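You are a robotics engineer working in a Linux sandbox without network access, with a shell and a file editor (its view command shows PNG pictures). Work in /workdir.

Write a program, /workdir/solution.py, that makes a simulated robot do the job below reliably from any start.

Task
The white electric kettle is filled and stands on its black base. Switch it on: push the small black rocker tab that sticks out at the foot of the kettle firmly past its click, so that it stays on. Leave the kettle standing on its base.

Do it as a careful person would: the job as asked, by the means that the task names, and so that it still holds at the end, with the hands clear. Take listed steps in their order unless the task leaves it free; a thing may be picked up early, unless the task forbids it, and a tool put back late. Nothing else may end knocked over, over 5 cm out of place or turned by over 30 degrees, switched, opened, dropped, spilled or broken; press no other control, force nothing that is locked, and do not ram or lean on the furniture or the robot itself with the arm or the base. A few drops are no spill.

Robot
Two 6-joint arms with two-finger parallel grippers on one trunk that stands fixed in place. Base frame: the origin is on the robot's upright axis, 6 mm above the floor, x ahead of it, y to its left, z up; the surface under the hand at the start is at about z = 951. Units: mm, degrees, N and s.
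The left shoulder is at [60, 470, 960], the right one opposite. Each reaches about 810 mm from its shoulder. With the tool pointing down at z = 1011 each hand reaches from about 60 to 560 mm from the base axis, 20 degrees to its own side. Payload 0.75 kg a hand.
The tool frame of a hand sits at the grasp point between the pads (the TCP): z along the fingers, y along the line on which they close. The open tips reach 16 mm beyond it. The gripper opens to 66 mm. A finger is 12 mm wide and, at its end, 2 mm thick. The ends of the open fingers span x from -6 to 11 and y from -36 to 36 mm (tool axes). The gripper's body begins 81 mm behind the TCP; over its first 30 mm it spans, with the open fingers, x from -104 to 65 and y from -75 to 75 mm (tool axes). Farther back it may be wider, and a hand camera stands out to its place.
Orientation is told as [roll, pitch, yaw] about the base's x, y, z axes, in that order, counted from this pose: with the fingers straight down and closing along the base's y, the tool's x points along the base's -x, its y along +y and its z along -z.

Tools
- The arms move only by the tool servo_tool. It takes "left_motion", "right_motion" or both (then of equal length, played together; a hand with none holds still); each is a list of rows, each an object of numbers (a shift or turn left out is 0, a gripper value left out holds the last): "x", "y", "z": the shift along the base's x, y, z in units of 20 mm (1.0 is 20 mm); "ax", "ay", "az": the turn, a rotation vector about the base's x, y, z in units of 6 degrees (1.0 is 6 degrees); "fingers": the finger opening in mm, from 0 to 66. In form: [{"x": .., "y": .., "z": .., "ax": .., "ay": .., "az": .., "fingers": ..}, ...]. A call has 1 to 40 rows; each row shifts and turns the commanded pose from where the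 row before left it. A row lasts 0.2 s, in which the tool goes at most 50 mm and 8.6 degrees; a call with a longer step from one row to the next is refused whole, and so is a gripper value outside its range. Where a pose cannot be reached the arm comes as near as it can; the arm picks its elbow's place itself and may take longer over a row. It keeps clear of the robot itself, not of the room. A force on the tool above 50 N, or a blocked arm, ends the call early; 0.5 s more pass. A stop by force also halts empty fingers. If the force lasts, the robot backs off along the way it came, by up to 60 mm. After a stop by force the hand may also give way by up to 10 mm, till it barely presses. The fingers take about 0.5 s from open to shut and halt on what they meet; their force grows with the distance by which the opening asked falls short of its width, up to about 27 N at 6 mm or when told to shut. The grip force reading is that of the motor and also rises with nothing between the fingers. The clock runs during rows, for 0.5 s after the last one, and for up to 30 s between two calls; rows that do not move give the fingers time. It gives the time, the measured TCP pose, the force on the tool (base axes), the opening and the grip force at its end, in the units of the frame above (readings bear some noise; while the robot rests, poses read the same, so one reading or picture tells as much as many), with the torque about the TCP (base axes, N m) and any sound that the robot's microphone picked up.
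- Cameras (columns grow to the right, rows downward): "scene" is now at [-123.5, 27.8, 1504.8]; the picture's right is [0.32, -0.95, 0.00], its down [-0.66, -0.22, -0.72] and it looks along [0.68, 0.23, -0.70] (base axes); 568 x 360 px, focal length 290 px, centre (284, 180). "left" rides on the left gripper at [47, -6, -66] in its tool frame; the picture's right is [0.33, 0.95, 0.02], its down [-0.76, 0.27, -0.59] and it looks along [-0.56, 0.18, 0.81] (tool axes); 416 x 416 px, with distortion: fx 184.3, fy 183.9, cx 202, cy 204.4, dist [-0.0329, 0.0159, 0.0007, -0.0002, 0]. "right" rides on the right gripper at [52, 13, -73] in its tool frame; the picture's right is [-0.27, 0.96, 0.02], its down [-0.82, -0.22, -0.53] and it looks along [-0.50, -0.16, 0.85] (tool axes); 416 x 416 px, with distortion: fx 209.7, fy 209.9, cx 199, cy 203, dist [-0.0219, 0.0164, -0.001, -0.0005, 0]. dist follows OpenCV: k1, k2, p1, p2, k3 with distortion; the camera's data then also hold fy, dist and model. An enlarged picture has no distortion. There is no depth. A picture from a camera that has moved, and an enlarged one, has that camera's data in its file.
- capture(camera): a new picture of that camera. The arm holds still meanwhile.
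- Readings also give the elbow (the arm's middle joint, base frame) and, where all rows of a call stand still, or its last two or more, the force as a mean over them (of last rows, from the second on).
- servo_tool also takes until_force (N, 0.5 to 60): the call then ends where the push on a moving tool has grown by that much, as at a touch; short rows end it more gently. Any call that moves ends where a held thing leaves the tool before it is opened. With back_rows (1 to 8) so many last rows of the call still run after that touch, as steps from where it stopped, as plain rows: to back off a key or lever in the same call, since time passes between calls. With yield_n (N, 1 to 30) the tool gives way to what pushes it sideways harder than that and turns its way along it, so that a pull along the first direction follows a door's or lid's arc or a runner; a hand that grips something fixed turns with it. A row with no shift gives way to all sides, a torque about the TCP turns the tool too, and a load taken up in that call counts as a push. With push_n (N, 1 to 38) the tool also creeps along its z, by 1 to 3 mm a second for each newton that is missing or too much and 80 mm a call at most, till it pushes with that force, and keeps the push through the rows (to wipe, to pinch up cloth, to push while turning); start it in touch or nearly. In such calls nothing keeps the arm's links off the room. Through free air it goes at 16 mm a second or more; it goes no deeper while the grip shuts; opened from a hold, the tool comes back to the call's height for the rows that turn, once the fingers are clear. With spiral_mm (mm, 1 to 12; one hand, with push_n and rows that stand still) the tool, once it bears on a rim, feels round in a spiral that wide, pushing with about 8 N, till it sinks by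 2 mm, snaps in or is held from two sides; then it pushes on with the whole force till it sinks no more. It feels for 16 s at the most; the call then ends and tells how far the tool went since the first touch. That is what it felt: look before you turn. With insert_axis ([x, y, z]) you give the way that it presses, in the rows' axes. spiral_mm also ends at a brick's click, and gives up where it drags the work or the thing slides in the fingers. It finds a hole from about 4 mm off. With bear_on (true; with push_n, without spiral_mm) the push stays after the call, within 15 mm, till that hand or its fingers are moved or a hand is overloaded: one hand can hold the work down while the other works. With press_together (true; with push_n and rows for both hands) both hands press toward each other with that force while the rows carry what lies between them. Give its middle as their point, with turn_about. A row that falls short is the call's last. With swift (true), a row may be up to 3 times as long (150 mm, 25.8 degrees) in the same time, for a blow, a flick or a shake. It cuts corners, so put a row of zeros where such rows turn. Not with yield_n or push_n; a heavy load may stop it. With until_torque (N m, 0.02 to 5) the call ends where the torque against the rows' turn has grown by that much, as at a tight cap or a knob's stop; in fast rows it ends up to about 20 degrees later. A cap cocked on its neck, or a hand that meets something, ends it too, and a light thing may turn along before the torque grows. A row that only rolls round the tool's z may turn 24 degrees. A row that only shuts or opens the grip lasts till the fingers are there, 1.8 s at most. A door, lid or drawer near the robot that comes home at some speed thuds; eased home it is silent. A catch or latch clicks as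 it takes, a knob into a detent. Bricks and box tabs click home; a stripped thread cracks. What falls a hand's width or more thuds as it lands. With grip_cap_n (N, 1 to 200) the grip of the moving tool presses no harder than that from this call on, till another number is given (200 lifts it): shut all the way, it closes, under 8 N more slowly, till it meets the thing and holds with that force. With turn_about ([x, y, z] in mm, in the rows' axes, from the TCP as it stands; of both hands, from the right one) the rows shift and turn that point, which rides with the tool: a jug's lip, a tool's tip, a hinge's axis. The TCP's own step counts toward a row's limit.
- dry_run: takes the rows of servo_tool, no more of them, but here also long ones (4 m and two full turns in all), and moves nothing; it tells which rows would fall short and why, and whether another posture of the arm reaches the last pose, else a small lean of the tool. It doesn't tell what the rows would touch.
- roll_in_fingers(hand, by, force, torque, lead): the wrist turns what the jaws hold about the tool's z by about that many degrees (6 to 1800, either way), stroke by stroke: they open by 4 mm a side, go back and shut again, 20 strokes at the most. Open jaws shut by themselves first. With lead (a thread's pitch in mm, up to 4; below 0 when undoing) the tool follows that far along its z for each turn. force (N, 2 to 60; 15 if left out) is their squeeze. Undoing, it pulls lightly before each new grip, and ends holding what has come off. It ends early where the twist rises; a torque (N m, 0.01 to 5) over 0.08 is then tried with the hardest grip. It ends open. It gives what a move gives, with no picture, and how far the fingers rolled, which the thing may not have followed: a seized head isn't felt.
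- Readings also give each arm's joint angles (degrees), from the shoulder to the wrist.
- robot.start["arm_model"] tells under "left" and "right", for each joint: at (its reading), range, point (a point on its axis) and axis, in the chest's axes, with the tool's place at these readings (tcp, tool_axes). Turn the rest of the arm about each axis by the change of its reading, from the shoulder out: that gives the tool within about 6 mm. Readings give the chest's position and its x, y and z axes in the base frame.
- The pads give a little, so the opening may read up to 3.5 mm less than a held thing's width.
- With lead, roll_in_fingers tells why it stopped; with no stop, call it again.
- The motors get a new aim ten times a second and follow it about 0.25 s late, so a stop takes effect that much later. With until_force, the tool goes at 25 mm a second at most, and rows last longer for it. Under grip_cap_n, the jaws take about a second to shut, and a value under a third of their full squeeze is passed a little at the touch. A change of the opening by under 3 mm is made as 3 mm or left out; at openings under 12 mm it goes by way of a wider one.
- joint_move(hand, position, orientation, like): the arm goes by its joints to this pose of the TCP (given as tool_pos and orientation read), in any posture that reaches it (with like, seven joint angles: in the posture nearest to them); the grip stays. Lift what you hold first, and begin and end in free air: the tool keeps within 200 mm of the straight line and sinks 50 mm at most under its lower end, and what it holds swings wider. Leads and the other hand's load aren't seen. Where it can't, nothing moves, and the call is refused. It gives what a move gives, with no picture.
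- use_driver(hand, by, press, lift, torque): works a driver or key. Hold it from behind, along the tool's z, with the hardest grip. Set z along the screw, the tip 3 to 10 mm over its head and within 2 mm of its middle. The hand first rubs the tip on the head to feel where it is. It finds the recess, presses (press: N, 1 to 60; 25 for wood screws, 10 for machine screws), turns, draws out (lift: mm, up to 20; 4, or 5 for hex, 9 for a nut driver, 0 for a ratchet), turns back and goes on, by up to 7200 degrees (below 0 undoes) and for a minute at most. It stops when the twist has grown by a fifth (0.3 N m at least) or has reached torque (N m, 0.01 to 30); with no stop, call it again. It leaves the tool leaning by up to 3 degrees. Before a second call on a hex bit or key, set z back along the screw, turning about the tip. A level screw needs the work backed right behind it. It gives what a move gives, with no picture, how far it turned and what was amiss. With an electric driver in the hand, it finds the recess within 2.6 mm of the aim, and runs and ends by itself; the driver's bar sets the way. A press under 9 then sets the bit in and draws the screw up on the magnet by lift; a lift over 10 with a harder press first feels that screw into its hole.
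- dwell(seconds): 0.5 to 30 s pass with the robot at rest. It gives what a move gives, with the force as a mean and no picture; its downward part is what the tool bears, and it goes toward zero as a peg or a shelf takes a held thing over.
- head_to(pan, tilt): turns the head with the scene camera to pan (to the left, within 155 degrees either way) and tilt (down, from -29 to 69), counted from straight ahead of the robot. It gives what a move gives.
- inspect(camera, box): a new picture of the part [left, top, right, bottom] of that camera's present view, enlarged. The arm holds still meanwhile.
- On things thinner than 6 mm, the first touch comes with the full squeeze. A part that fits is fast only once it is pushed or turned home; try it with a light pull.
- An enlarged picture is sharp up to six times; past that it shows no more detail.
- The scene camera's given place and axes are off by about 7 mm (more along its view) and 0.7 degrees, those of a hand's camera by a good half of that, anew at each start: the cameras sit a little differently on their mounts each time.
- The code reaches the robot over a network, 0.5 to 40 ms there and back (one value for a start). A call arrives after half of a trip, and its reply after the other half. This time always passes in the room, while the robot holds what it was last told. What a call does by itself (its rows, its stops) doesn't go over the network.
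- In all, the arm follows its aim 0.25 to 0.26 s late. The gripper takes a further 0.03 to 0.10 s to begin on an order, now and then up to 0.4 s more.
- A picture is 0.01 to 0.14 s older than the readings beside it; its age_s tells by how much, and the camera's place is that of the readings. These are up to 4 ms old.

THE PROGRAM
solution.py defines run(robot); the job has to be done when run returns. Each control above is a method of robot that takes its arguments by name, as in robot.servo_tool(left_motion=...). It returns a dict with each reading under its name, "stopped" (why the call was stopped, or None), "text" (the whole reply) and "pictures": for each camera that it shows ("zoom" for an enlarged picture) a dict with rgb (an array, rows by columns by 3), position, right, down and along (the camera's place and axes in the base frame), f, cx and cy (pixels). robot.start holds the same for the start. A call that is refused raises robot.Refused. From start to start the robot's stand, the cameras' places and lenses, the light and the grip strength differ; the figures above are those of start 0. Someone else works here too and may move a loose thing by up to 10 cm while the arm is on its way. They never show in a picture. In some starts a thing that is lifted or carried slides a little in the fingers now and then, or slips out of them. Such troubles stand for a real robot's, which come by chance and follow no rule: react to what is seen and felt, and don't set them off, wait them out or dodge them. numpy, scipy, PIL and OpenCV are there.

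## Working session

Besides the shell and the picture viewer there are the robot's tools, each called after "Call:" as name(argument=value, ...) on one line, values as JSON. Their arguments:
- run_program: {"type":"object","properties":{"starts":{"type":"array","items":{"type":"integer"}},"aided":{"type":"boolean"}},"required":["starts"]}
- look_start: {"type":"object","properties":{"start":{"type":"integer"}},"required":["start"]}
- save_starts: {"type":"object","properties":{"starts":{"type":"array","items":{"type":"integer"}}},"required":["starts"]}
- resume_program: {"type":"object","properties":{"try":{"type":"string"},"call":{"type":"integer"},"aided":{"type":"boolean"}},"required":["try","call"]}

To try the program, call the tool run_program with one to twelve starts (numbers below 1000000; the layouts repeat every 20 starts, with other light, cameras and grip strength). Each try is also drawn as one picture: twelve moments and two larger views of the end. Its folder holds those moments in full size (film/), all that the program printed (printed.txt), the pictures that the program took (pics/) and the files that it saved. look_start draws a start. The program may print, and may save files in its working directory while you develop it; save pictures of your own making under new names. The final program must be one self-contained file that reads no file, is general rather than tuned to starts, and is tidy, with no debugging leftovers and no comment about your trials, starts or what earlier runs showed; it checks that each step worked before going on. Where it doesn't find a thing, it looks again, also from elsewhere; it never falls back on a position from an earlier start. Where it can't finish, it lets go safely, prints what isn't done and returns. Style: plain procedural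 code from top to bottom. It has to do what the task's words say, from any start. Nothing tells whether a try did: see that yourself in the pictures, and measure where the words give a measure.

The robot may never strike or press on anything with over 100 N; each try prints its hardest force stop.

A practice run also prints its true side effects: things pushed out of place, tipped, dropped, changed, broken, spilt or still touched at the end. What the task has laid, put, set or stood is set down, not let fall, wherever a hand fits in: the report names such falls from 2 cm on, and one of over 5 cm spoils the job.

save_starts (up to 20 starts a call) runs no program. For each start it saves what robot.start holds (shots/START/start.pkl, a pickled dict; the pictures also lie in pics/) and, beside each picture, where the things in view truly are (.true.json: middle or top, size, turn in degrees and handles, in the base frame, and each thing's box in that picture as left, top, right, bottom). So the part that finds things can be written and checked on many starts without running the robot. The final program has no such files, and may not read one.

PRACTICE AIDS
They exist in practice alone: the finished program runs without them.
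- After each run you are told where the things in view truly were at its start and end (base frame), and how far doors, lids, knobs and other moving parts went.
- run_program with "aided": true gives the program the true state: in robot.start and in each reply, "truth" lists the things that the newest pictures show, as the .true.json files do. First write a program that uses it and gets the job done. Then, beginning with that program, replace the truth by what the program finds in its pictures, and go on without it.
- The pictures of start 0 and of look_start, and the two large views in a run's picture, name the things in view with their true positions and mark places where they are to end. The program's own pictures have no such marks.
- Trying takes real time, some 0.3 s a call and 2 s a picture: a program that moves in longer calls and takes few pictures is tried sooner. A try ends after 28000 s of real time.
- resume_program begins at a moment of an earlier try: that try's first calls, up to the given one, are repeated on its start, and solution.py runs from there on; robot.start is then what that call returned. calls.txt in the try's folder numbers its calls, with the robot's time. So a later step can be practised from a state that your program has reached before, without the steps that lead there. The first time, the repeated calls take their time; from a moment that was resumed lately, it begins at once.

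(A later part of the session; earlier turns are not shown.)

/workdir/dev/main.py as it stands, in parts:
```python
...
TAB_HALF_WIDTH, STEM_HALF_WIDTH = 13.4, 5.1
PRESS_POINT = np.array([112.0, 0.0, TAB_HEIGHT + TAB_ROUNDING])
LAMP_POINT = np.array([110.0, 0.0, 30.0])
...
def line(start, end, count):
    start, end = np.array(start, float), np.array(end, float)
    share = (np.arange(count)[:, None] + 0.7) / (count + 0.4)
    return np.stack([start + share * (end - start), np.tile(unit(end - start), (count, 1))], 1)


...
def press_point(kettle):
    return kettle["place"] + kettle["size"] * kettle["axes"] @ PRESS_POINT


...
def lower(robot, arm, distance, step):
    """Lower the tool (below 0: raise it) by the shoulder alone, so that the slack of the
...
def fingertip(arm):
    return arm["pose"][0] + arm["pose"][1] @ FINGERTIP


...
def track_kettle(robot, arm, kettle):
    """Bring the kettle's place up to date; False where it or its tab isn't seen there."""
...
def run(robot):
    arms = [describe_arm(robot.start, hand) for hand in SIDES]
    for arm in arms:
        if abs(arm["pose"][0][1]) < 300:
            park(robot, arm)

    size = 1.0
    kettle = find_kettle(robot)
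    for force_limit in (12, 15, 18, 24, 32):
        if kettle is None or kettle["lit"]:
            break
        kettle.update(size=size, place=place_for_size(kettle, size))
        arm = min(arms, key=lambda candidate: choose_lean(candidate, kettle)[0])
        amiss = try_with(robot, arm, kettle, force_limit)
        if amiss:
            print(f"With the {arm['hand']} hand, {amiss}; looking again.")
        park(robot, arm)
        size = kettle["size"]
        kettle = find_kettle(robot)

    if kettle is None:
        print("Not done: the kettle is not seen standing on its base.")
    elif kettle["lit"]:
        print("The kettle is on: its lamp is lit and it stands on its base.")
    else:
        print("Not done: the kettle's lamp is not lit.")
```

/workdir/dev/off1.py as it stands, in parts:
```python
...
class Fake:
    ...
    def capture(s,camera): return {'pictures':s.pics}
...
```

Call:
run_program(starts=[1,3,5,7,8,10,11,12,14,16,19,37])

```text
start 1: the program ran to its end; ended at 63 s after 50 calls; force stops 1, the hardest at 50 N; side effects: none; picture: runs/009_start1/film.png
truly, at the start (base frame, mm): kettle switch middle [577.0, -27.0, 986.0], turned to 0.0 degrees (shut 0.0, open 14.0); dish brush middle [319.0, -581.0, 965.0], turned -108.0 degrees
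truly, at the end (base frame, mm): kettle switch middle [579.0, -25.0, 976.0], turned to 14.0 degrees (shut 0.0, open 14.0); dish brush middle [319.0, -581.0, 965.0], turned -108.0 degrees; tea towel middle [414.0, -55.0, 949.0], its own corners [[288.0, -225.0, 947.0], [293.0, -223.0, 949.0], [292.0, -216.0, 950.0], [292.0, -211.0, 952.0]], 26% lying open
truly, parts that move: kettle switch turns from 0 (shut) to 14 (open) degrees: 0 at the start, 0 to 14 on the way, 14 at the end; kettle lid turns from 0 (shut) to 82 (open) degrees: -0 at the start, -0 to -0 on the way, -0 at the end; food waste caddy lid turns from 0 (shut) to 108 (open) degrees: -0 at the start, -0 to -0 on the way, -0 at the end; wall cupboard light button slides from 0 (shut) to 2 (open) mm: -0 at the start, -0 to -0 on the way, -0 at the end; food waste caddy handle turns from -94 (shut) to 94 (open) degrees: -94 at the start, -94 to -94 on the way, -94 at the end
The kettle is on: its lamp is lit and it stands on its base.

start 3: the program ran to its end; ended at 67 s after 53 calls; force stops 1, the hardest at 50 N; side effects: none; picture: runs/009_start3/film.png
truly, at the start (base frame, mm): kettle switch middle [577.0, -5.0, 927.0], turned to 0.0 degrees (shut 0.0, open 14.0); tea towel middle [426.0, -40.0, 892.0], its own corners [[319.0, -205.0, 890.0], [323.0, -203.0, 892.0], [322.0, -197.0, 893.0], [322.0, -192.0, 896.0]], 26% lying open; kettle lid middle [670.0, 48.0, 1099.0], turned to -0.0 degrees (shut 0.0, open 82.0)
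truly, at the end (base frame, mm): kettle switch middle [579.0, -2.0, 917.0], turned to 14.0 degrees (shut 0.0, open 14.0); dish brush middle [363.0, -531.0, 909.0], turned -100.0 degrees; tea towel middle [426.0, -40.0, 892.0], its own corners [[319.0, -205.0, 890.0], [323.0, -203.0, 892.0], [322.0, -197.0, 893.0], [322.0, -192.0, 896.0]], 26% lying open
truly, parts that move: kettle switch turns from 0 (shut) to 14 (open) degrees: 0 at the start, 0 to 14 on the way, 14 at the end; kettle lid turns from 0 (shut) to 82 (open) degrees: -0 at the start, -0 to -0 on the way, -0 at the end; food waste caddy lid turns from 0 (shut) to 108 (open) degrees: -0 at the start, -0 to -0 on the way, -0 at the end; food waste caddy handle turns from -94 (shut) to 94 (open) degrees: -94 at the start, -94 to -94 on the way, -94 at the end; wall cupboard light button slides from 0 (shut) to 2 (open) mm: -0 at the start, -0 to -0 on the way, -0 at the end
The kettle is on: its lamp is lit and it stands on its base.

start 5: the program ran to its end; ended at 65 s after 52 calls; force stops 0; side effects: none; picture: runs/009_start5/film.png
truly, at the start (base frame, mm): kettle switch middle [549.0, -96.0, 904.0], turned to 0.0 degrees (shut 0.0, open 14.0); tea towel middle [400.0, -109.0, 871.0], its own corners [[275.0, -254.0, 869.0], [279.0, -253.0, 871.0], [279.0, -246.0, 872.0], [280.0, -242.0, 874.0]], 26% lying open; kettle lid middle [646.0, -57.0, 1071.0], turned to -0.0 degrees (shut 0.0, open 82.0); food waste caddy lid middle [645.0, -335.0, 1066.0], turned to -0.0 degrees (shut 0.0, open 108.0); kettle middle [642.0, -83.0, 976.0], turned -97.0 degrees; food waste caddy middle [646.0, -335.0, 963.0], turned -90.0 degrees; kettle base middle [645.0, -54.0,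 879.0], turned -97.0 degrees
truly, at the end (base frame, mm): kettle switch middle [555.0, -91.0, 895.0], turned to 14.0 degrees (shut 0.0, open 14.0); food waste caddy lid middle [645.0, -335.0, 1066.0], turned to -0.0 degrees (shut 0.0, open 108.0); tea towel middle [400.0, -109.0, 871.0], its own corners [[275.0, -254.0, 869.0], [279.0, -253.0, 871.0], [279.0, -246.0, 872.0], [280.0, -242.0, 874.0]], 26% lying open; dish brush middle [286.0, -596.0, 888.0], turned -112.0 degrees; food waste caddy middle [646.0, -335.0, 963.0], turned -90.0 degrees
truly, parts that move: kettle switch turns from 0 (shut) to 14 (open) degrees: 0 at the start, 0 to 14 on the way, 14 at the end; kettle lid turns from 0 (shut) to 82 (open) degrees: -0 at the start, -0 to -0 on the way, -0 at the end; food waste caddy lid turns from 0 (shut) to 108 (open) degrees: -0 at the start, -0 to -0 on the way, -0 at the end; food waste caddy handle turns from -94 (shut) to 94 (open) degrees: -94 at the start, -94 to -94 on the way, -94 at the end
The kettle is on: its lamp is lit and it stands on its base.

start 7: the program ran to its end; ended at 68 s after 54 calls; force stops 1, the hardest at 50 N; side effects: none; picture: runs/009_start7/film.png
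truly, at the start (base frame, mm): kettle switch middle [574.0, 36.0, 1015.0], turned to 0.0 degrees (shut 0.0, open 14.0); dish brush middle [420.0, -552.0, 995.0], turned -115.0 degrees
truly, at the end (base frame, mm): kettle switch middle [576.0, 38.0, 1005.0], turned to 14.0 degrees (shut 0.0, open 14.0); dish brush middle [420.0, -552.0, 995.0], turned -115.0 degrees; tea towel middle [413.0, -12.0, 977.0], its own corners [[306.0, -199.0, 975.0], [311.0, -197.0, 977.0], [310.0, -190.0, 979.0], [309.0, -185.0, 981.0]], 26% lying open
truly, parts that move: kettle switch turns from 0 (shut) to 14 (open) degrees: 0 at the start, 0 to 14 on the way, 14 at the end; kettle lid turns from 0 (shut) to 82 (open) degrees: -0 at the start, -0 to -0 on the way, -0 at the end; food waste caddy lid turns from 0 (shut) to 108 (open) degrees: -0 at the start, -0 to -0 on the way, -0 at the end; wall cupboard light button slides from 0 (shut) to 2 (open) mm: -0 at the start, -0 to -0 on the way, -0 at the end; food waste caddy handle turns from -94 (shut) to 94 (open) degrees: -94 at the start, -94 to -94 on the way, -94 at the end
The kettle is on: its lamp is lit and it stands on its base.

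start 8: the program ran to its end; ended at 69 s after 52 calls; force stops 1, the hardest at 50 N; side effects: none; picture: runs/009_start8/film.png
truly, at the start (base frame, mm): kettle switch middle [583.0, -11.0, 929.0], turned to 0.0 degrees (shut 0.0, open 14.0); tea towel middle [436.0, -56.0, 895.0], its own corners [[339.0, -227.0, 893.0], [343.0, -225.0, 895.0], [341.0, -218.0, 896.0], [341.0, -214.0, 898.0]], 26% lying open; kettle lid middle [673.0, 47.0, 1101.0], turned to -0.0 degrees (shut 0.0, open 82.0); kettle middle [675.0, 20.0, 1003.0], turned -85.0 degrees
truly, at the end (base frame, mm): kettle switch middle [585.0, -9.0, 920.0], turned to 14.0 degrees (shut 0.0, open 14.0); tea towel middle [436.0, -56.0, 895.0], its own corners [[339.0, -227.0, 893.0], [343.0, -225.0, 895.0], [341.0, -218.0, 896.0], [341.0, -214.0, 898.0]], 26% lying open; dish brush middle [404.0, -610.0, 910.0], turned -95.0 degrees
truly, parts that move: kettle switch turns from 0 (shut) to 14 (open) degrees: 0 at the start, 0 to 14 on the way, 14 at the end; kettle lid turns from 0 (shut) to 82 (open) degrees: -0 at the start, -0 to -0 on the way, -0 at the end; food waste caddy lid turns from 0 (shut) to 108 (open) degrees: -0 at the start, -0 to -0 on the way, -0 at the end; food waste caddy handle turns from -94 (shut) to 94 (open) degrees: -94 at the start, -94 to -94 on the way, -94 at the end; wall cupboard light button slides from 0 (shut) to 2 (open) mm: -0 at the start, -0 to -0 on the way, -0 at the end
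The kettle is on: its lamp is lit and it stands on its base.

start 10: the program ran to its end; ended at 71 s after 56 calls; force stops 1, the hardest at 50 N; side effects: none; picture: runs/009_start10/film.png
truly, at the start (base frame, mm): kettle switch middle [501.0, 9.0, 980.0], turned to 0.0 degrees (shut 0.0, open 14.0); dish brush middle [309.0, -614.0, 961.0], turned -90.0 degrees; food waste caddy lid middle [697.0, -255.0, 1143.0], turned to -0.0 degrees (shut 0.0, open 108.0)
truly, at the end (base frame, mm): kettle switch middle [504.0, 14.0, 970.0], turned to 14.0 degrees (shut 0.0, open 14.0); tea towel middle [345.0, -38.0, 944.0], its own corners [[243.0, -219.0, 942.0], [248.0, -217.0, 944.0], [246.0, -210.0, 945.0], [246.0, -205.0, 947.0]], 26% lying open; dish brush middle [309.0, -614.0, 961.0], turned -90.0 degrees; food waste caddy lid middle [697.0, -255.0, 1143.0], turned to -0.0 degrees (shut 0.0, open 108.0)
truly, parts that move: kettle switch turns from 0 (shut) to 14 (open) degrees: 0 at the start, 0 to 14 on the way, 14 at the end; food waste caddy lid turns from 0 (shut) to 108 (open) degrees: -0 at the start, -0 to -0 on the way, -0 at the end; kettle lid turns from 0 (shut) to 82 (open) degrees: -0 at the start, -0 to -0 on the way, -0 at the end; wall cupboard light button slides from 0 (shut) to 2 (open) mm: -0 at the start, -0 to -0 on the way, -0 at the end; food waste caddy handle turns from -94 (shut) to 94 (open) degrees: -94 at the start, -94 to -94 on the way, -94 at the end
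The kettle is on: its lamp is lit and it stands on its base.

start 11: the program ran to its end; ended at 73 s after 58 calls; force stops 0; side effects: none; picture: runs/009_start11/film.png
truly, at the start (base frame, mm): kettle switch middle [571.0, -54.0, 1002.0], turned to 0.0 degrees (shut 0.0, open 14.0); dish brush middle [326.0, -623.0, 983.0], turned -116.0 degrees; food waste caddy lid middle [710.0, -372.0, 1176.0], turned to -0.0 degrees (shut 0.0, open 108.0); food waste caddy middle [711.0, -372.0, 1065.0], turned -128.0 degrees; tea towel middle [405.0, -82.0, 964.0], its own corners [[277.0, -255.0, 962.0], [282.0, -254.0, 964.0], [281.0, -247.0, 965.0], [281.0, -241.0, 968.0]], 26% lying open
truly, at the end (base frame, mm): kettle switch middle [572.0, -57.0, 992.0], turned to 14.0 degrees (shut 0.0, open 14.0); tea towel middle [405.0, -82.0, 964.0], its own corners [[277.0, -255.0, 962.0], [282.0, -254.0, 964.0], [281.0, -247.0, 965.0], [281.0, -241.0, 968.0]], 26% lying open; dish brush middle [326.0, -623.0, 983.0], turned -116.0 degrees; food waste caddy lid middle [710.0, -372.0, 1176.0], turned to -0.0 degrees (shut 0.0, open 108.0)
truly, parts that move: kettle switch turns from 0 (shut) to 14 (open) degrees: 0 at the start, 0 to 14 on the way, 14 at the end; food waste caddy lid turns from 0 (shut) to 108 (open) degrees: -0 at the start, -0 to -0 on the way, -0 at the end; kettle lid turns from 0 (shut) to 82 (open) degrees: -0 at the start, -0 to -0 on the way, -0 at the end; wall cupboard light button slides from 0 (shut) to 2 (open) mm: -0 at the start, -0 to -0 on the way, -0 at the end; food waste caddy handle turns from -94 (shut) to 94 (open) degrees: -94 at the start, -94 to -94 on the way, -94 at the end
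The kettle is on: its lamp is lit and it stands on its base.

start 12: the program ran to its end; ended at 68 s after 54 calls; force stops 0; side effects: none; picture: runs/009_start12/film.png
truly, at the start (base frame, mm): kettle switch middle [547.0, -27.0, 891.0], turned to 0.0 degrees (shut 0.0, open 14.0); tea towel middle [399.0, -47.0, 858.0], its own corners [[281.0, -196.0, 856.0], [285.0, -195.0, 857.0], [284.0, -188.0, 859.0], [285.0, -184.0, 861.0]], 26% lying open; kettle lid middle [642.0, 15.0, 1057.0], turned to -0.0 degrees (shut 0.0, open 82.0); kettle middle [640.0, -11.0, 962.0], turned -94.0 degrees
truly, at the end (base frame, mm): kettle switch middle [552.0, -25.0, 882.0], turned to 14.0 degrees (shut 0.0, open 14.0); dish brush middle [307.0, -514.0, 872.0], turned -117.0 degrees
truly, parts that move: kettle switch turns from 0 (shut) to 14 (open) degrees: 0 at the start, 0 to 14 on the way, 14 at the end; kettle lid turns from 0 (shut) to 82 (open) degrees: -0 at the start, -0 to -0 on the way, -0 at the end; food waste caddy lid turns from 0 (shut) to 108 (open) degrees: -0 at the start, -0 to -0 on the way, -0 at the end; food waste caddy handle turns from -94 (shut) to 94 (open) degrees: -94 at the start, -94 to -94 on the way, -94 at the end; wall cupboard light button slides from 0 (shut) to 2 (open) mm: -0 at the start, -0 to -0 on the way, -0 at the end
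The kettle is on: its lamp is lit and it stands on its base.

start 14: the program ran to its end; ended at 80 s after 62 calls; force stops 0; side effects: none; picture: runs/009_start14/film.png
truly, at the start (base frame, mm): kettle switch middle [495.0, 65.0, 907.0], turned to 0.0 degrees (shut 0.0, open 14.0); tea towel middle [351.0, 17.0, 874.0], its own corners [[261.0, -154.0, 872.0], [266.0, -152.0, 874.0], [264.0, -146.0, 875.0], [263.0, -141.0, 877.0]], 26% lying open; kettle lid middle [581.0, 125.0, 1077.0], turned to -0.0 degrees (shut 0.0, open 82.0); kettle middle [584.0, 99.0, 980.0], turned -83.0 degrees; food waste caddy lid middle [631.0, -175.0, 1066.0], turned to -0.0 degrees (shut 0.0, open 108.0); kettle base middle [580.0, 129.0, 882.0], turned -83.0 degrees; food waste caddy middle [631.0, -174.0, 965.0], turned -40.0 degrees; food waste caddy handle middle [686.0, -109.0, 1024.0], turned to -94.0 degrees (shut -94.0, open 94.0)
truly, at the end (base frame, mm): kettle switch middle [498.0, 67.0, 898.0], turned to 14.0 degrees (shut 0.0, open 14.0); dish brush middle [344.0, -506.0, 890.0], turned -93.0 degrees; kettle lid middle [582.0, 128.0, 1077.0], turned to -0.0 degrees (shut 0.0, open 82.0); food waste caddy lid middle [631.0, -175.0, 1066.0], turned to -0.0 degrees (shut 0.0, open 108.0)
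truly, parts that move: kettle switch turns from 0 (shut) to 14 (open) degrees: 0 at the start, 0 to 14 on the way, 14 at the end; kettle lid turns from 0 (shut) to 82 (open) degrees: -0 at the start, -0 to -0 on the way, -0 at the end; food waste caddy lid turns from 0 (shut) to 108 (open) degrees: -0 at the start, -0 to -0 on the way, -0 at the end; food waste caddy handle turns from -94 (shut) to 94 (open) degrees: -94 at the start, -94 to -94 on the way, -94 at the end; wall cupboard light button slides from 0 (shut) to 2 (open) mm: -0 at the start, -0 to -0 on the way, -0 at the end
The kettle is on: its lamp is lit and it stands on its base.

start 16: the program ran to its end; ended at 72 s after 57 calls; force stops 1, the hardest at 50 N; side effects: none; picture: runs/009_start16/film.png
truly, at the start (base frame, mm): kettle switch middle [515.0, -6.0, 990.0], turned to 0.0 degrees (shut 0.0, open 14.0); dish brush middle [310.0, -580.0, 971.0], turned -81.0 degrees; food waste caddy lid middle [696.0, -281.0, 1171.0], turned to -0.0 degrees (shut 0.0, open 108.0)
truly, at the end (base frame, mm): kettle switch middle [517.0, -4.0, 980.0], turned to 14.0 degrees (shut 0.0, open 14.0); dish brush middle [310.0, -580.0, 971.0], turned -81.0 degrees; tea towel middle [356.0, -51.0, 953.0], its own corners [[250.0, -233.0, 951.0], [254.0, -231.0, 953.0], [253.0, -224.0, 954.0], [253.0, -219.0, 957.0]], 26% lying open; food waste caddy lid middle [696.0, -281.0, 1171.0], turned to -0.0 degrees (shut 0.0, open 108.0)
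truly, parts that move: kettle switch turns from 0 (shut) to 14 (open) degrees: 0 at the start, 0 to 14 on the way, 14 at the end; food waste caddy lid turns from 0 (shut) to 108 (open) degrees: -0 at the start, -0 to -0 on the way, -0 at the end; kettle lid turns from 0 (shut) to 82 (open) degrees: -0 at the start, -0 to -0 on the way, -0 at the end; wall cupboard light button slides from 0 (shut) to 2 (open) mm: -0 at the start, -0 to -0 on the way, -0 at the end; food waste caddy handle turns from -94 (shut) to 94 (open) degrees: -94 at the start, -94 to -94 on the way, -94 at the end
The kettle is on: its lamp is lit and it stands on its base.

start 19: the program ran to its end; ended at 70 s after 56 calls; force stops 1, the hardest at 50 N; side effects: none; picture: runs/009_start19/film.png
truly, at the start (base frame, mm): kettle switch middle [589.0, -25.0, 975.0], turned to 0.0 degrees (shut 0.0, open 14.0); dish brush middle [313.0, -630.0, 956.0], turned -84.0 degrees
truly, at the end (base frame, mm): kettle switch middle [592.0, -21.0, 965.0], turned to 14.0 degrees (shut 0.0, open 14.0); tea towel middle [428.0, -53.0, 939.0], its own corners [[305.0, -222.0, 937.0], [310.0, -220.0, 939.0], [309.0, -213.0, 940.0], [309.0, -208.0, 942.0]], 26% lying open; dish brush middle [313.0, -630.0, 956.0], turned -84.0 degrees
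truly, parts that move: kettle switch turns from 0 (shut) to 14 (open) degrees: 0 at the start, 0 to 14 on the way, 14 at the end; kettle lid turns from 0 (shut) to 82 (open) degrees: -0 at the start, -0 to -0 on the way, -0 at the end; food waste caddy lid turns from 0 (shut) to 108 (open) degrees: -0 at the start, -0 to -0 on the way, -0 at the end; wall cupboard light button slides from 0 (shut) to 2 (open) mm: -0 at the start, -0 to -0 on the way, -0 at the end; food waste caddy handle turns from -94 (shut) to 94 (open) degrees: -94 at the start, -94 to -94 on the way, -94 at the end
The kettle is on: its lamp is lit and it stands on its base.

start 37: the program ran to its end; ended at 73 s after 57 calls; force stops 1, the hardest at 50 N; side effects: none; picture: runs/009_start37/film.png
truly, at the start (base frame, mm): kettle switch middle [578.0, 46.0, 1019.0], turned to 0.0 degrees (shut 0.0, open 14.0); dish brush middle [309.0, -533.0, 1001.0], turned -84.0 degrees
truly, at the end (base frame, mm): kettle switch middle [580.0, 50.0, 1009.0], turned to 14.0 degrees (shut 0.0, open 14.0); dish brush middle [309.0, -533.0, 1001.0], turned -84.0 degrees; tea towel middle [412.0, 14.0, 981.0], its own corners [[287.0, -163.0, 979.0], [292.0, -162.0, 981.0], [291.0, -154.0, 982.0], [291.0, -149.0, 985.0]], 26% lying open
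truly, parts that move: kettle switch turns from 0 (shut) to 14 (open) degrees: 0 at the start, 0 to 14 on the way, 14 at the end; food waste caddy lid turns from 0 (shut) to 108 (open) degrees: -0 at the start, -0 to -0 on the way, -0 at the end; kettle lid turns from 0 (shut) to 82 (open) degrees: -0 at the start, -0 to -0 on the way, -0 at the end; food waste caddy handle turns from -94 (shut) to 94 (open) degrees: -94 at the start, -94 to -94 on the way, -94 at the end
The kettle is on: its lamp is lit and it stands on its base.
```

```bash
cd /workdir && cat > dev/plotrec.py <<'EOF'
import sys,glob,numpy as np,cv2
fs=sorted(glob.glob('runs/%s_start*/rec.npy'%sys.argv[1]))
W,H=400,260
img=np.full((H*3,W*4,3),255,np.uint8)
for i,f in enumerate(fs[:12]):
    r=np.load(f); ox,oy=(i%4)*W,(i//4)*H
    P=lambda x,y:(int(ox+25+x*3.2),int(oy+170-y*4))
    for y in range(-20,41,10):
        cv2.line(img,P(0,y),P(112,y),(220,220,220),1); cv2.putText(img,str(y),P(-7,y),0,0.35,(0,0,0))
    for x in range(0,111,10): cv2.line(img,P(x,-20),P(x,40),(235,235,235),1)
    for a,b in zip(r,r[1:]):
        cv2.line(img,P(a[0],a[1]),P(b[0],b[1]),(200,0,0),2)
        cv2.line(img,P(a[0],a[5]),P(b[0],b[5]),(0,150,0),1)
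    for a in r:
        if a[2]: cv2.circle(img,P(a[0],a[1]),5,(0,0,255),-1)
    cv2.putText(img,f.split('/')[1],(ox+40,oy+20),0,0.5,(0,0,0))
    k=np.flatnonzero(r[:,2])
    print(f.split('/')[1],'z before click',np.round(r[:k[0]+2,1],1)[-9:],'pushed',r[k[0],0],'end',r[-1,0],round(r[-1,1],1),r[-1,3:6])
cv2.imwrite('/tmp/rec.png',img)
EOF
python3 dev/plotrec.py 009
```

```text
009_start1 z before click [ 7.1  3.9  3.3  3.   2.4 -4.2 -5.5] pushed 15.0 end 81.0 -4.9 [10.9 11.   4.6]
009_start10 z before click [ 0.6  0.5  0.4  0.3 -0.  -0.  -0.1 -8.7 -8.7] pushed 30.0 end 99.0 -8.5 [1.6 4.2 1.8]
009_start11 z before click [ 1.   0.9  0.9  0.8  0.  -1.3 -1.3 -8.5 -8.5] pushed 99.0 end 105.0 -16.5 [-14.7 -13.4  29.7]
009_start12 z before click [ 7.3  4.4  1.   0.4  0.2  0.2  0.2 -8.5 -8.5] pushed 21.0 end 87.0 -20.9 [-15.5 -13.4  26.8]
009_start14 z before click [ 0.2  0.3  0.   0.1  0.   0.3  0.1 -7.3 -8.3] pushed 105.0 end 111.0 -14.1 [-10.5 -12.5  34.9]
009_start16 z before click [ 1.5  1.6  1.6  1.5  1.4  1.4  1.7 -6.6 -6.3] pushed 63.0 end 102.0 -5.7 [-7.6 -9.4 -3.8]
009_start19 z before click [11.5  5.4  1.3  1.2  1.   0.9  0.9 -8.  -8.7] pushed 21.0 end 99.0 -8.4 [-8.8 -9.1 -3.9]
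009_start3 z before click [ 5.6  4.2  3.5  2.4 -5.7 -5.7] pushed 12.0 end 84.0 -5.4 [11.7 11.1  3.4]
009_start37 z before click [  5.3   3.7   4.6   2.2   0.8   0.5  -2.5 -10.1 -10. ] pushed 21.0 end 102.0 -9.2 [18.7 20.8  9.6]
009_start5 z before click [ 6.7  3.5  3.4  1.3 -3.3 -6.4] pushed 12.0 end 81.0 -20.6 [-15.1 -12.3  27.3]
009_start7 z before click [ 2.8  2.7  2.6  2.4  2.5  2.4  2.3 -5.7 -5.6] pushed 33.0 end 87.0 -5.1 [15.3 14.5  7.1]
009_start8 z before click [ 5.4  5.5  5.5  1.8  1.5  1.7 -7.1 -7.1] pushed 18.0 end 81.0 -6.9 [9.8 9.5 4.1]
```

View /tmp/rec.png

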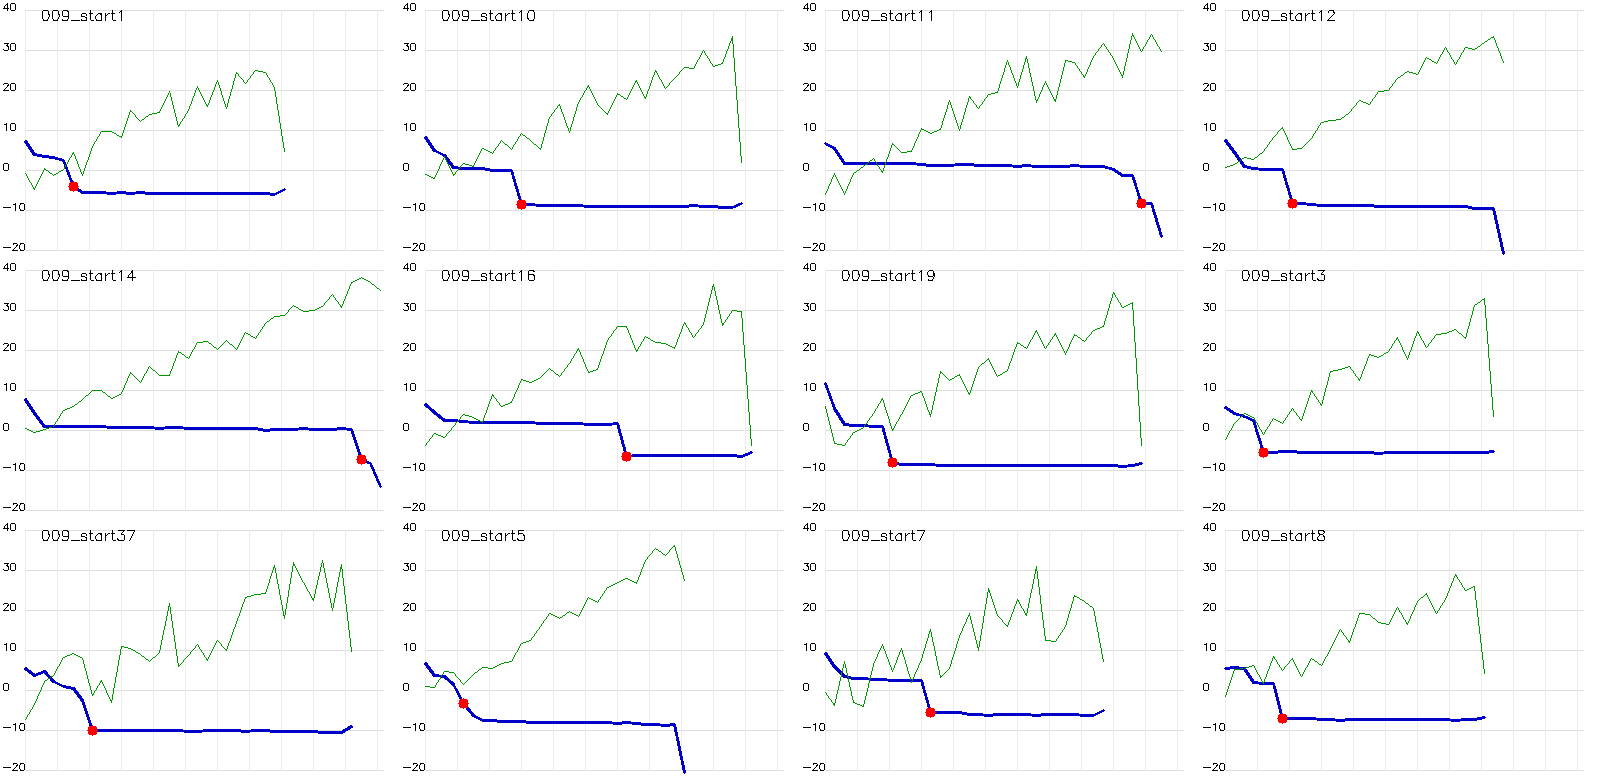

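```bash
cd /workdir && for s in 14 11; do grep -A42 "fit 5" runs/009_start$s/log.txt | cut -c1-130 | awk 'NR<6 || NR%3==0'; done; for s in 1 3 5 7 8 10 11 12 14 16 19 37; do echo -n "$s "; grep -B1 click runs/009_start$s/log.txt | head -1; done; head -24 runs/009_start14/calls.txt | tail -12
```

```text
   fit 5 kettle_outline True match 0.81 tab 0.94 lit False
  track_kettle True size 0.955 pp [492.7  66.7 910.9] d [-0.3 -0.1  0.1] rel [-1.3 -0.6 18.7] skew [-1.1 -1.2  1.1]
mv r 22.5 rel [-1.8  0.7  7.5] F [-10.0, -13.1, 0.3] q [ 54.9  43.5  59.4 -24.   32.9] 
mv r 23.6 rel [-1.3  1.   4.1] F [-12.6, -18.8, -0.7] q [ 54.9  43.9  59.2 -23.9  33.2] 
mv r 24.7 rel [-1.5  1.2  0.9] F [-12.4, -18.8, 0.2] q [ 54.9  44.1  59.2 -24.   33.1] 
mv r 25.8 rel [-2.1  1.   0.8] F [-13.6, -19.7, 1.0] q [ 54.9  44.3  58.9 -24.   33.3] 
mv r 29.1 rel [-2.6  0.9  0.9] F [-2.8, -2.9, 7.6] q [ 54.9  44.4  58.8 -24.1  33.1] 
mv r 32.5 rel [-4.3 -0.6  0.7] F [-11.7, -15.3, 8.0] q [ 54.9  44.6  58.6 -24.   32.6] 
mv r 35.8 rel [-5.2 -0.4  0.6] F [-7.2, -11.6, 11.8] q [ 54.9  44.7  58.7 -24.6  32.2] 
mv r 39.2 rel [-6.2 -1.   0.6] F [-9.7, -16.4, 13.6] q [ 54.9  45.   58.2 -24.3  32.4] 
mv r 42.5 rel [-7.7 -0.6  0.5] F [4.9, 8.4, 22.0] q [ 54.9  45.   58.3 -25.1  31.8] 
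mv r 45.8 rel [-7.6 -0.8  0.4] F [-8.3, -13.4, 22.3] q [ 54.9  45.1  58.3 -24.9  31.8] 
mv r 49.2 rel [-8.3 -1.1  0.3] F [-12.9, -20.0, 22.9] q [ 54.9  45.1  58.2 -25.1  31.6] 
mv r 52.7 rel [-9.  -1.1  0. ] F [-9.0, -10.0, 28.6] q [ 54.9  45.3  58.2 -25.4  31.3] 
mv r 56.1 rel [-9.1 -1.7  0. ] F [-14.5, -20.1, 29.8] q [ 54.9  45.3  58.2 -25.3  31.3] 
mv r 59.4 rel [-10.4  -2.2   0.3] F [-17.8, -26.2, 30.6] q [ 54.9  45.6  57.7 -25.2  31.4] 
mv r 62.7 rel [-9.7 -2.4 -8.3] F [-6.3, -8.2, 36.8] q [ 54.9  46.2  57.9 -25.6  31.1] 
  press_tab True size 0.955 pp [492.7  66.7 910.9] d [0. 0. 0.] rel [-2.  -1.  -8.9] skew [-1.1 -1.2  1.1]
   fit 5 kettle_outline True match 0.76 tab 0.75 lit False
  track_kettle True size 1.052 pp [ 569.1  -53.  1004.8] d [0.1 0.3 0.1] rel [ 1.3  2.1 17.9] skew [-0.6 -0.4  0.5]
mv r 18.2 rel [-0.   2.2  6.5] F [-17.3, -16.8, -6.2] q [ 42.7  32.6  60.2 -16.6  43.1] 
mv r 19.3 rel [-0.1  2.2  5.4] F [-10.6, -9.9, -0.8] q [ 42.7  32.7  60.1 -16.6  43.1] 
mv r 20.4 rel [-1.   1.4  1.7] F [-17.8, -16.7, -6.2] q [ 42.7  33.1  60.1 -16.5  42.8] 
mv r 21.5 rel [-1.   1.4  1.7] F [-14.2, -12.3, -0.9] q [ 42.7  33.1  60.1 -16.5  42.9] 
mv r 24.9 rel [-2.9  0.9  1.6] F [-15.4, -13.8, -0.5] q [ 42.7  33.4  59.6 -16.5  42.8] 
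mv r 28.2 rel [-4.7  1.5  1.5] F [-14.2, -13.6, 4.7] q [ 42.7  33.8  59.3 -16.9  42.7] 
mv r 31.6 rel [-6.3  0.5  1.1] F [-10.6, -8.9, 10.1] q [ 42.7  34.1  58.8 -16.7  42.6] 
mv r 34.9 rel [-7.9  0.9  1.5] F [-0.6, 0.7, 18.4] q [ 42.7  34.4  58.3 -17.   42.6] 
mv r 38.3 rel [-8.7 -0.2  1.1] F [-3.4, -2.9, 19.4] q [ 42.6  34.4  58.4 -16.8  42.2] 
mv r 41.6 rel [-9.8  0.5  1.1] F [8.0, 7.4, 28.5] q [ 42.6  34.5  58.6 -17.2  41.6] 
mv r 45.0 rel [-9.9 -0.5  1. ] F [-20.9, -17.3, 17.2] q [ 42.6  34.6  58.2 -16.7  42. ] 
mv r 48.3 rel [-10.6   0.5   0.9] F [-18.9, -17.3, 23.1] q [ 42.6  34.7  58.2 -16.9  41.8] 
mv r 51.8 rel [-11.4   0.3   0. ] F [-15.5, -14.6, 27.9] q [ 42.6  34.9  58.1 -16.9  41.8] 
mv r 55.1 rel [-11.6   0.1  -8.5] F [-18.0, -14.9, 29.6] q [ 42.6  35.6  57.9 -17.1  42.1]  heard: click
mv r 62.2 rel [-5.9  2.6 -7. ] F [4.4, 3.9, -2.1] q [ 42.5  34.8  58.5 -16.2  43.3] 
mv r 66.5 rel [137.    3.2 125. ] F [13.6, 12.3, 6.3] q [ 48.1   2.3  84.3 -21.2  47.2] 
1 mv r 22.5 rel [-2.3  0.9  2.4] F [-15.4, -14.0, 0.1] q [ 43.   39.8  53.  -14.5  42.1] 
3 mv r 25.1 rel [-3.   0.4  2.4] F [-7.5, -6.4, 3.1] q [ 43.   46.8  50.5 -12.7  40.3] 
5 mv r 24.2 rel [-1.1 -1.4  1.3] F [-6.7, -5.1, 4.5] q [ 41.3  29.7  85.7 -33.8  23.3] 
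7 mv r 31.4 rel [-3.9 -3.4  2.3] F [-7.8, -7.7, 7.6] q [43.1 46.9 37.5  3.7 42.2] 
8 mv r 28.3 rel [-3.8  0.5  1.7] F [2.5, 1.9, 8.3] q [42.2 43.8 55.9 -7.5 33.4] 
10 mv r 28.2 rel [-6.4 -0.5 -0.1] F [-10.3, -15.1, 5.2] q [ 52.6  33.5  64.9 -24.9  38.4] 
11 mv r 54.0 rel [-11.2   0.2  -1.3] F [-10.7, -9.9, 34.1] q [ 42.6  35.   57.9 -17.   42. ] 
12 mv r 27.7 rel [-2.7 -2.2  0.2] F [-2.5, -0.7, 10.7] q [ 46.8  39.6  70.5 -31.   30. ] 
14 mv r 60.5 rel [-11.1  -2.3   0.1] F [-1.0, -1.5, 36.9] q [ 54.9  45.6  57.7 -25.5  31.1] 
16 mv r 40.6 rel [-9.3 -0.5  1.7] F [3.7, 4.8, 25.8] q [ 48.   32.6  64.1 -16.   38.5] 
19 mv r 25.2 rel [-2.2 -1.   0.9] F [0.5, 1.8, 8.0] q [ 44.9  42.7  50.5 -22.9  41.9] 
37 mv r 25.6 rel [-0.5 -0.6 -2.5] F [3.2, 3.4, 8.0] q [46.2 46.7 37.3 -3.6 40.8] 
13 17.3 s capture
14 18.9 s servo_tool
15 20.8 s servo_tool
16 20.8 s capture
17 22.5 s servo_tool
18 23.6 s servo_tool
19 24.7 s servo_tool
20 25.8 s servo_tool
21 26.9 s servo_tool
22 28.0 s servo_tool
23 29.1 s servo_tool
24 30.2 s servo_tool
```

View /workdir/runs/009_start14/film.png

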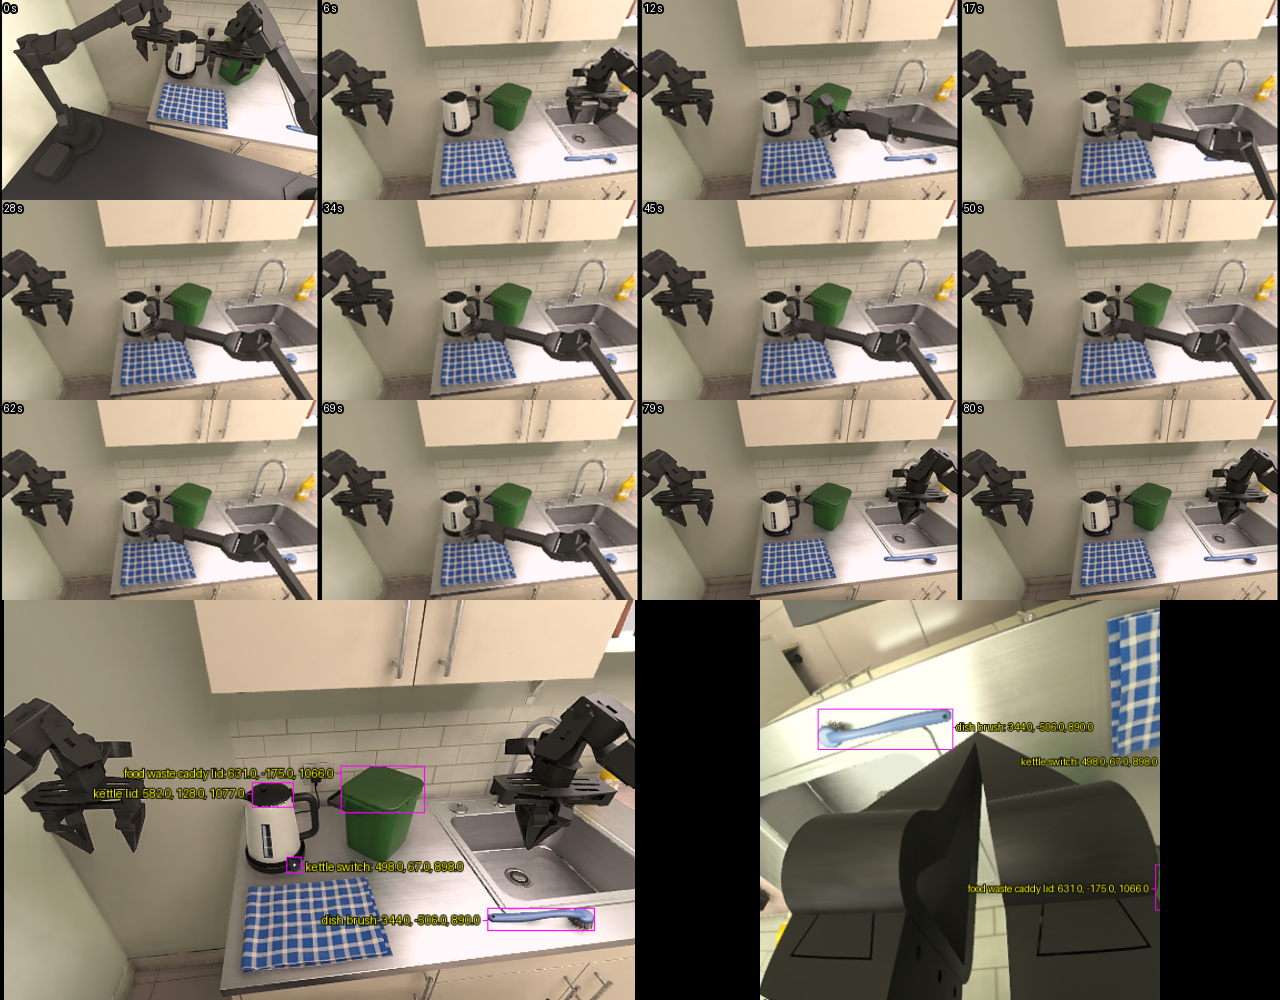

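```bash
cd /workdir && cat > solution.py <<'EOF'
import numpy as np
def run(robot):
    s=robot.start; h='right'
    p0=np.array(s[h+'_tool_pos']); sh=np.array([60,-470,960.])
    a=np.radians(-143); out=np.array([np.cos(a),np.sin(a),0]); side=np.cross([0,0,1],out)
    ax=np.cross([0,0,1],p0-sh); ax/=np.linalg.norm(ax); L=np.hypot(*(p0-sh)[:2])
    n=0
    for i in range(35):
        w=3/L*ax; d=np.cross(w,p0-sh)+(1.5 if i<5 else 0.35)*out
        row=dict(zip(('x','y','z','ax','ay','az'),(np.r_[d/20,np.degrees(w)/6]/2).tolist()))
        r=robot.servo_tool(**{h+'_motion':[row,row,{}]}); n+=1
        tr=[x['now'] for x in r.get('truth',[]) if x['name']=='kettle switch']
        e=np.array(r[h+'_tool_pos'])-p0
        if i%2==0 or 'click' in r['text']: print(i,np.round([e@out,e@side,e[2]],1),r[h+'_contact_force'],r['stopped'] or '',tr)
        if 'click' in r['text'] or r['stopped'] or e[2]<-8: break
    robot.capture(camera=h)
    robot.servo_tool(**{h+'_motion':[{'z':0.3}]*(n//2+8)})
EOF
```

```text
(no output)
```

Call:
resume_program(try="009_start14", call=18, aided=true)

```text
start 14: the program ran to its end; ended at 49 s after 21 calls; force stops 0; side effects: none; picture: runs/010_start14/film.png
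truly, at the start (base frame, mm): kettle switch middle [495.0, 65.0, 907.0], turned to 0.0 degrees (shut 0.0, open 14.0); tea towel middle [351.0, 17.0, 874.0], its own corners [[261.0, -154.0, 872.0], [266.0, -152.0, 874.0], [264.0, -146.0, 875.0], [263.0, -141.0, 877.0]], 26% lying open; kettle lid middle [581.0, 125.0, 1077.0], turned to -0.0 degrees (shut 0.0, open 82.0); kettle middle [584.0, 99.0, 980.0], turned -83.0 degrees; food waste caddy lid middle [631.0, -175.0, 1066.0], turned to -0.0 degrees (shut 0.0, open 108.0); kettle base middle [580.0, 129.0, 882.0], turned -83.0 degrees; food waste caddy middle [631.0, -174.0, 965.0], turned -40.0 degrees; food waste caddy handle middle [686.0, -109.0, 1024.0], turned to -94.0 degrees (shut -94.0, open 94.0)
truly, at the end (base frame, mm): kettle switch middle [496.0, 66.0, 898.0], turned to 14.0 degrees (shut 0.0, open 14.0); kettle middle [584.0, 99.0, 980.0], turned -83.0 degrees; kettle base middle [580.0, 129.0, 882.0], turned -83.0 degrees; tea towel middle [351.0, 17.0, 874.0], its own corners [[261.0, -154.0, 872.0], [266.0, -152.0, 874.0], [264.0, -146.0, 875.0], [263.0, -141.0, 877.0]], 26% lying open; kettle lid middle [581.0, 125.0, 1077.0], turned to -0.0 degrees (shut 0.0, open 82.0); food waste caddy middle [631.0, -174.0, 965.0], turned -40.0 degrees; food waste caddy handle middle [686.0, -109.0, 1024.0], turned to -94.0 degrees (shut -94.0, open 94.0); kettle base cord middle [755.0, 66.0, 892.0]; food waste caddy lid middle [631.0, -175.0, 1066.0], turned to -0.0 degrees (shut 0.0, open 108.0); kettle base plug middle [805.0, 12.0, 1005.0], turned -83.0 degrees
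truly, parts that move: kettle switch turns from 0 (shut) to 14 (open) degrees: 0 at the start, 0 to 14 on the way, 14 at the end; kettle lid turns from 0 (shut) to 82 (open) degrees: -0 at the start, -0 to -0 on the way, -0 at the end; food waste caddy lid turns from 0 (shut) to 108 (open) degrees: -0 at the start, -0 to -0 on the way, -0 at the end; food waste caddy handle turns from -94 (shut) to 94 (open) degrees: -94 at the start, -94 to -94 on the way, -94 at the end
0 [-0.3  0.2 -0.8] [-5.2, -9.9, 2.4]  [0.0]
2 [-0.4  0.2 -3.4] [3.0, 4.0, 4.3]  [0.3]
4 [ 1.1  0.2 -3.6] [10.9, 16.5, 9.8]  [0.4]
6 [ 2.5 -0.3 -3.4] [7.4, 11.7, 12.4]  [0.4]
8 [ 3.4 -0.9 -3.7] [-3.2, -6.2, 9.9]  [0.6]
10 [ 3.1 -1.6 -3.8] [10.0, 16.0, 16.3]  [0.6]
12 [ 3.3 -1.4 -3.8] [-0.9, -0.8, 16.3]  [0.6]
14 [ 3. -2. -4.] [-0.8, -0.3, 16.1]  [0.8]
16 [ 2.6 -1.7 -4.2] [11.5, 17.7, 23.8]  [0.9]
18 [  5.4  -1.1 -16.7] [-2.2, -1.8, 17.5]  [14.0]
```

```bash
cd /workdir && cat > solution.py <<'EOF'
import numpy as np
from scipy.spatial.transform import Rotation
def run(robot):
    s=robot.start; h='right'
    def R(r): return Rotation.from_euler('xyz',r[h+'_orientation'],degrees=True).as_matrix()@np.diag([-1,1,-1.])
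    def tip(r): return np.array(r[h+'_tool_pos'])+R(r)@[8.7,0,16]
    p0=tip(s); sh=np.array([60,-470,960.])
    a=np.radians(-143); out=np.array([np.cos(a),np.sin(a),0]); side=np.cross([0,0,1],out)
    ax=np.cross([0,0,1],p0-sh); ax/=np.linalg.norm(ax); L=np.hypot(*(p0-sh)[:2])
    for i in range(16):
        if i<7: w=3/L*ax; d=np.cross(w,p0-sh)+1.0*out
        else: w=np.radians(1.0)*side; d=np.cross(w,-R(s)@[8.7,0,16])
        row=dict(zip(('x','y','z','ax','ay','az'),(np.r_[d/20,np.degrees(w)/6]/2).tolist()))
        r=robot.servo_tool(**{h+'_motion':[row,row,{}]})
        tr=[x['now'] for x in r.get('truth',[]) if x['name']=='kettle switch']
        e=tip(r)-p0
        print(i,np.round([e@out,e@side,e[2]],1),'lean %.1f'%np.degrees(np.arccos(-R(r)[2,2])),r[h+'_contact_force'],r['stopped'] or '',tr)
        if 'click' in r['text'] or r['stopped'] or e[2]<-10: break
    robot.servo_tool(**{h+'_motion':[{'z':0.3}]*12})
EOF
```

```text
(no output)
```

Call:
resume_program(try="009_start14", call=18, aided=true)

```text
start 14: the program ran to its end; ended at 44 s after 17 calls; force stops 0; side effects: none; picture: runs/011_start14/film.png
truly, at the start (base frame, mm): kettle switch middle [495.0, 65.0, 907.0], turned to 0.0 degrees (shut 0.0, open 14.0); tea towel middle [351.0, 17.0, 874.0], its own corners [[261.0, -154.0, 872.0], [266.0, -152.0, 874.0], [264.0, -146.0, 875.0], [263.0, -141.0, 877.0]], 26% lying open; kettle lid middle [581.0, 125.0, 1077.0], turned to -0.0 degrees (shut 0.0, open 82.0); kettle middle [584.0, 99.0, 980.0], turned -83.0 degrees; food waste caddy lid middle [631.0, -175.0, 1066.0], turned to -0.0 degrees (shut 0.0, open 108.0); kettle base middle [580.0, 129.0, 882.0], turned -83.0 degrees; food waste caddy middle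 [631.0, -174.0, 965.0], turned -40.0 degrees; food waste caddy handle middle [686.0, -109.0, 1024.0], turned to -94.0 degrees (shut -94.0, open 94.0)
truly, at the end (base frame, mm): kettle switch middle [495.0, 65.0, 908.0], turned to 0.0 degrees (shut 0.0, open 14.0); kettle middle [584.0, 99.0, 980.0], turned -83.0 degrees; kettle base middle [580.0, 129.0, 882.0], turned -83.0 degrees; tea towel middle [351.0, 17.0, 874.0], its own corners [[261.0, -154.0, 872.0], [266.0, -152.0, 874.0], [264.0, -146.0, 875.0], [263.0, -141.0, 877.0]], 26% lying open; kettle lid middle [581.0, 125.0, 1077.0], turned to -0.0 degrees (shut 0.0, open 82.0); food waste caddy handle middle [686.0, -109.0, 1024.0], turned to -94.0 degrees (shut -94.0, open 94.0); food waste caddy middle [631.0, -174.0, 965.0], turned -40.0 degrees; kettle base cord middle [755.0, 66.0, 892.0]; food waste caddy lid middle [631.0, -175.0, 1066.0], turned to -0.0 degrees (shut 0.0, open 108.0); kettle base plug middle [805.0, 12.0, 1005.0], turned -83.0 degrees
truly, parts that move: kettle switch turns from 0 (shut) to 14 (open) degrees: 0 at the start, 0 to 0.5 on the way, 0 at the end; kettle lid turns from 0 (shut) to 82 (open) degrees: -0 at the start, -0 to -0 on the way, -0 at the end; food waste caddy lid turns from 0 (shut) to 108 (open) degrees: -0 at the start, -0 to -0 on the way, -0 at the end; food waste caddy handle turns from -94 (shut) to 94 (open) degrees: -94 at the start, -94 to -94 on the way, -94 at the end
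0 [-0.3  0.5 -1.5] lean 47.3 [-6.1, -11.2, 1.9]  [0.0]
1 [-0.2  0.5 -2.5] lean 47.3 [3.7, 4.9, 5.8]  [0.0]
2 [-0.6  0.  -3.4] lean 47.8 [6.6, 10.1, 5.6]  [0.2]
3 [-0.5 -1.1 -3.4] lean 47.8 [2.6, 3.5, 5.4]  [0.3]
4 [ 0.5 -0.4 -3.4] lean 47.9 [9.2, 13.5, 9.4]  [0.4]
5 [ 0.6 -0.3 -3.4] lean 48.0 [12.0, 17.2, 11.8]  [0.4]
6 [ 1.7 -0.9 -3.2] lean 48.0 [-0.1, -1.2, 8.4]  [0.5]
7 [ 1.9 -1.  -3.2] lean 48.8 [11.8, 16.7, 13.4]  [0.4]
8 [ 1.9 -1.1 -3.5] lean 50.0 [11.1, 15.7, 12.6]  [0.4]
9 [ 1.9 -0.8 -3.4] lean 50.7 [11.0, 14.8, 11.6]  [0.4]
10 [ 2.3 -1.1 -3.3] lean 51.9 [9.7, 15.2, 11.6]  [0.4]
11 [ 1.6 -2.2 -3.2] lean 52.8 [9.1, 15.0, 10.1]  [0.4]
12 [ 1.2 -0.8 -3.3] lean 53.8 [8.6, 13.1, 11.2]  [0.4]
13 [ 1.8 -1.4 -3.2] lean 54.7 [8.7, 14.4, 10.6]  [0.4]
14 [ 1.3  0.1 -3.2] lean 55.9 [8.7, 14.1, 10.3]  [0.4]
15 [ 2.1 -0.8 -3.2] lean 56.9 [8.7, 13.4, 9.4]  [0.4]
```

```bash
cd /workdir && sed -i 's/PRESS_POINT = np.array(\[112.0/PRESS_POINT = np.array([117.0/' dev/main.py && cat > dev/probe.py <<'EOF'

def press_tab(robot, arm, kettle, force_limit):
    top = press_point(kettle)[2]; h=arm['hand']
    reply = lower(robot, arm, max(fingertip(arm)[2] - top - 6, 0), 4)
    rec=[]; pushed=0; clicked=False; zc=None; k=0
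    def note(r): rec.append((pushed,fingertip(arm)[2]-top,"click" in r["text"],*r[h+'_contact_force'],*r[h+'_moment'],*arm['pose'][0],*arm['shoulder']))
    note(reply)
    while pushed<120:
        reply = lower(robot, arm, 3, 2); pushed+=3; note(reply)
        z=fingertip(arm)[2]-top
        if reply['stopped']: break
        if "click" in reply["text"]:
            clicked=True; zc=z
            if pushed<40: lower(robot,arm,4,2); break
        if not clicked and pushed%15==9:
            track_kettle(robot,dict(arm),dict(kettle)); _K['k']=kettle
        if not clicked and z<-7: break
        if clicked and z<zc-3.5: break
    lower(robot, arm, -pushed, 5)
    np.save('rec.npy',np.array(rec,float))
    return clicked
EOF
cat dev/main.py dev/probe.py dev/shim.py > solution.py; sed -i 's/for force_limit in (12, 15, 18, 24, 32)/for force_limit in (12,)/' solution.py
```

```text
(no output)
```

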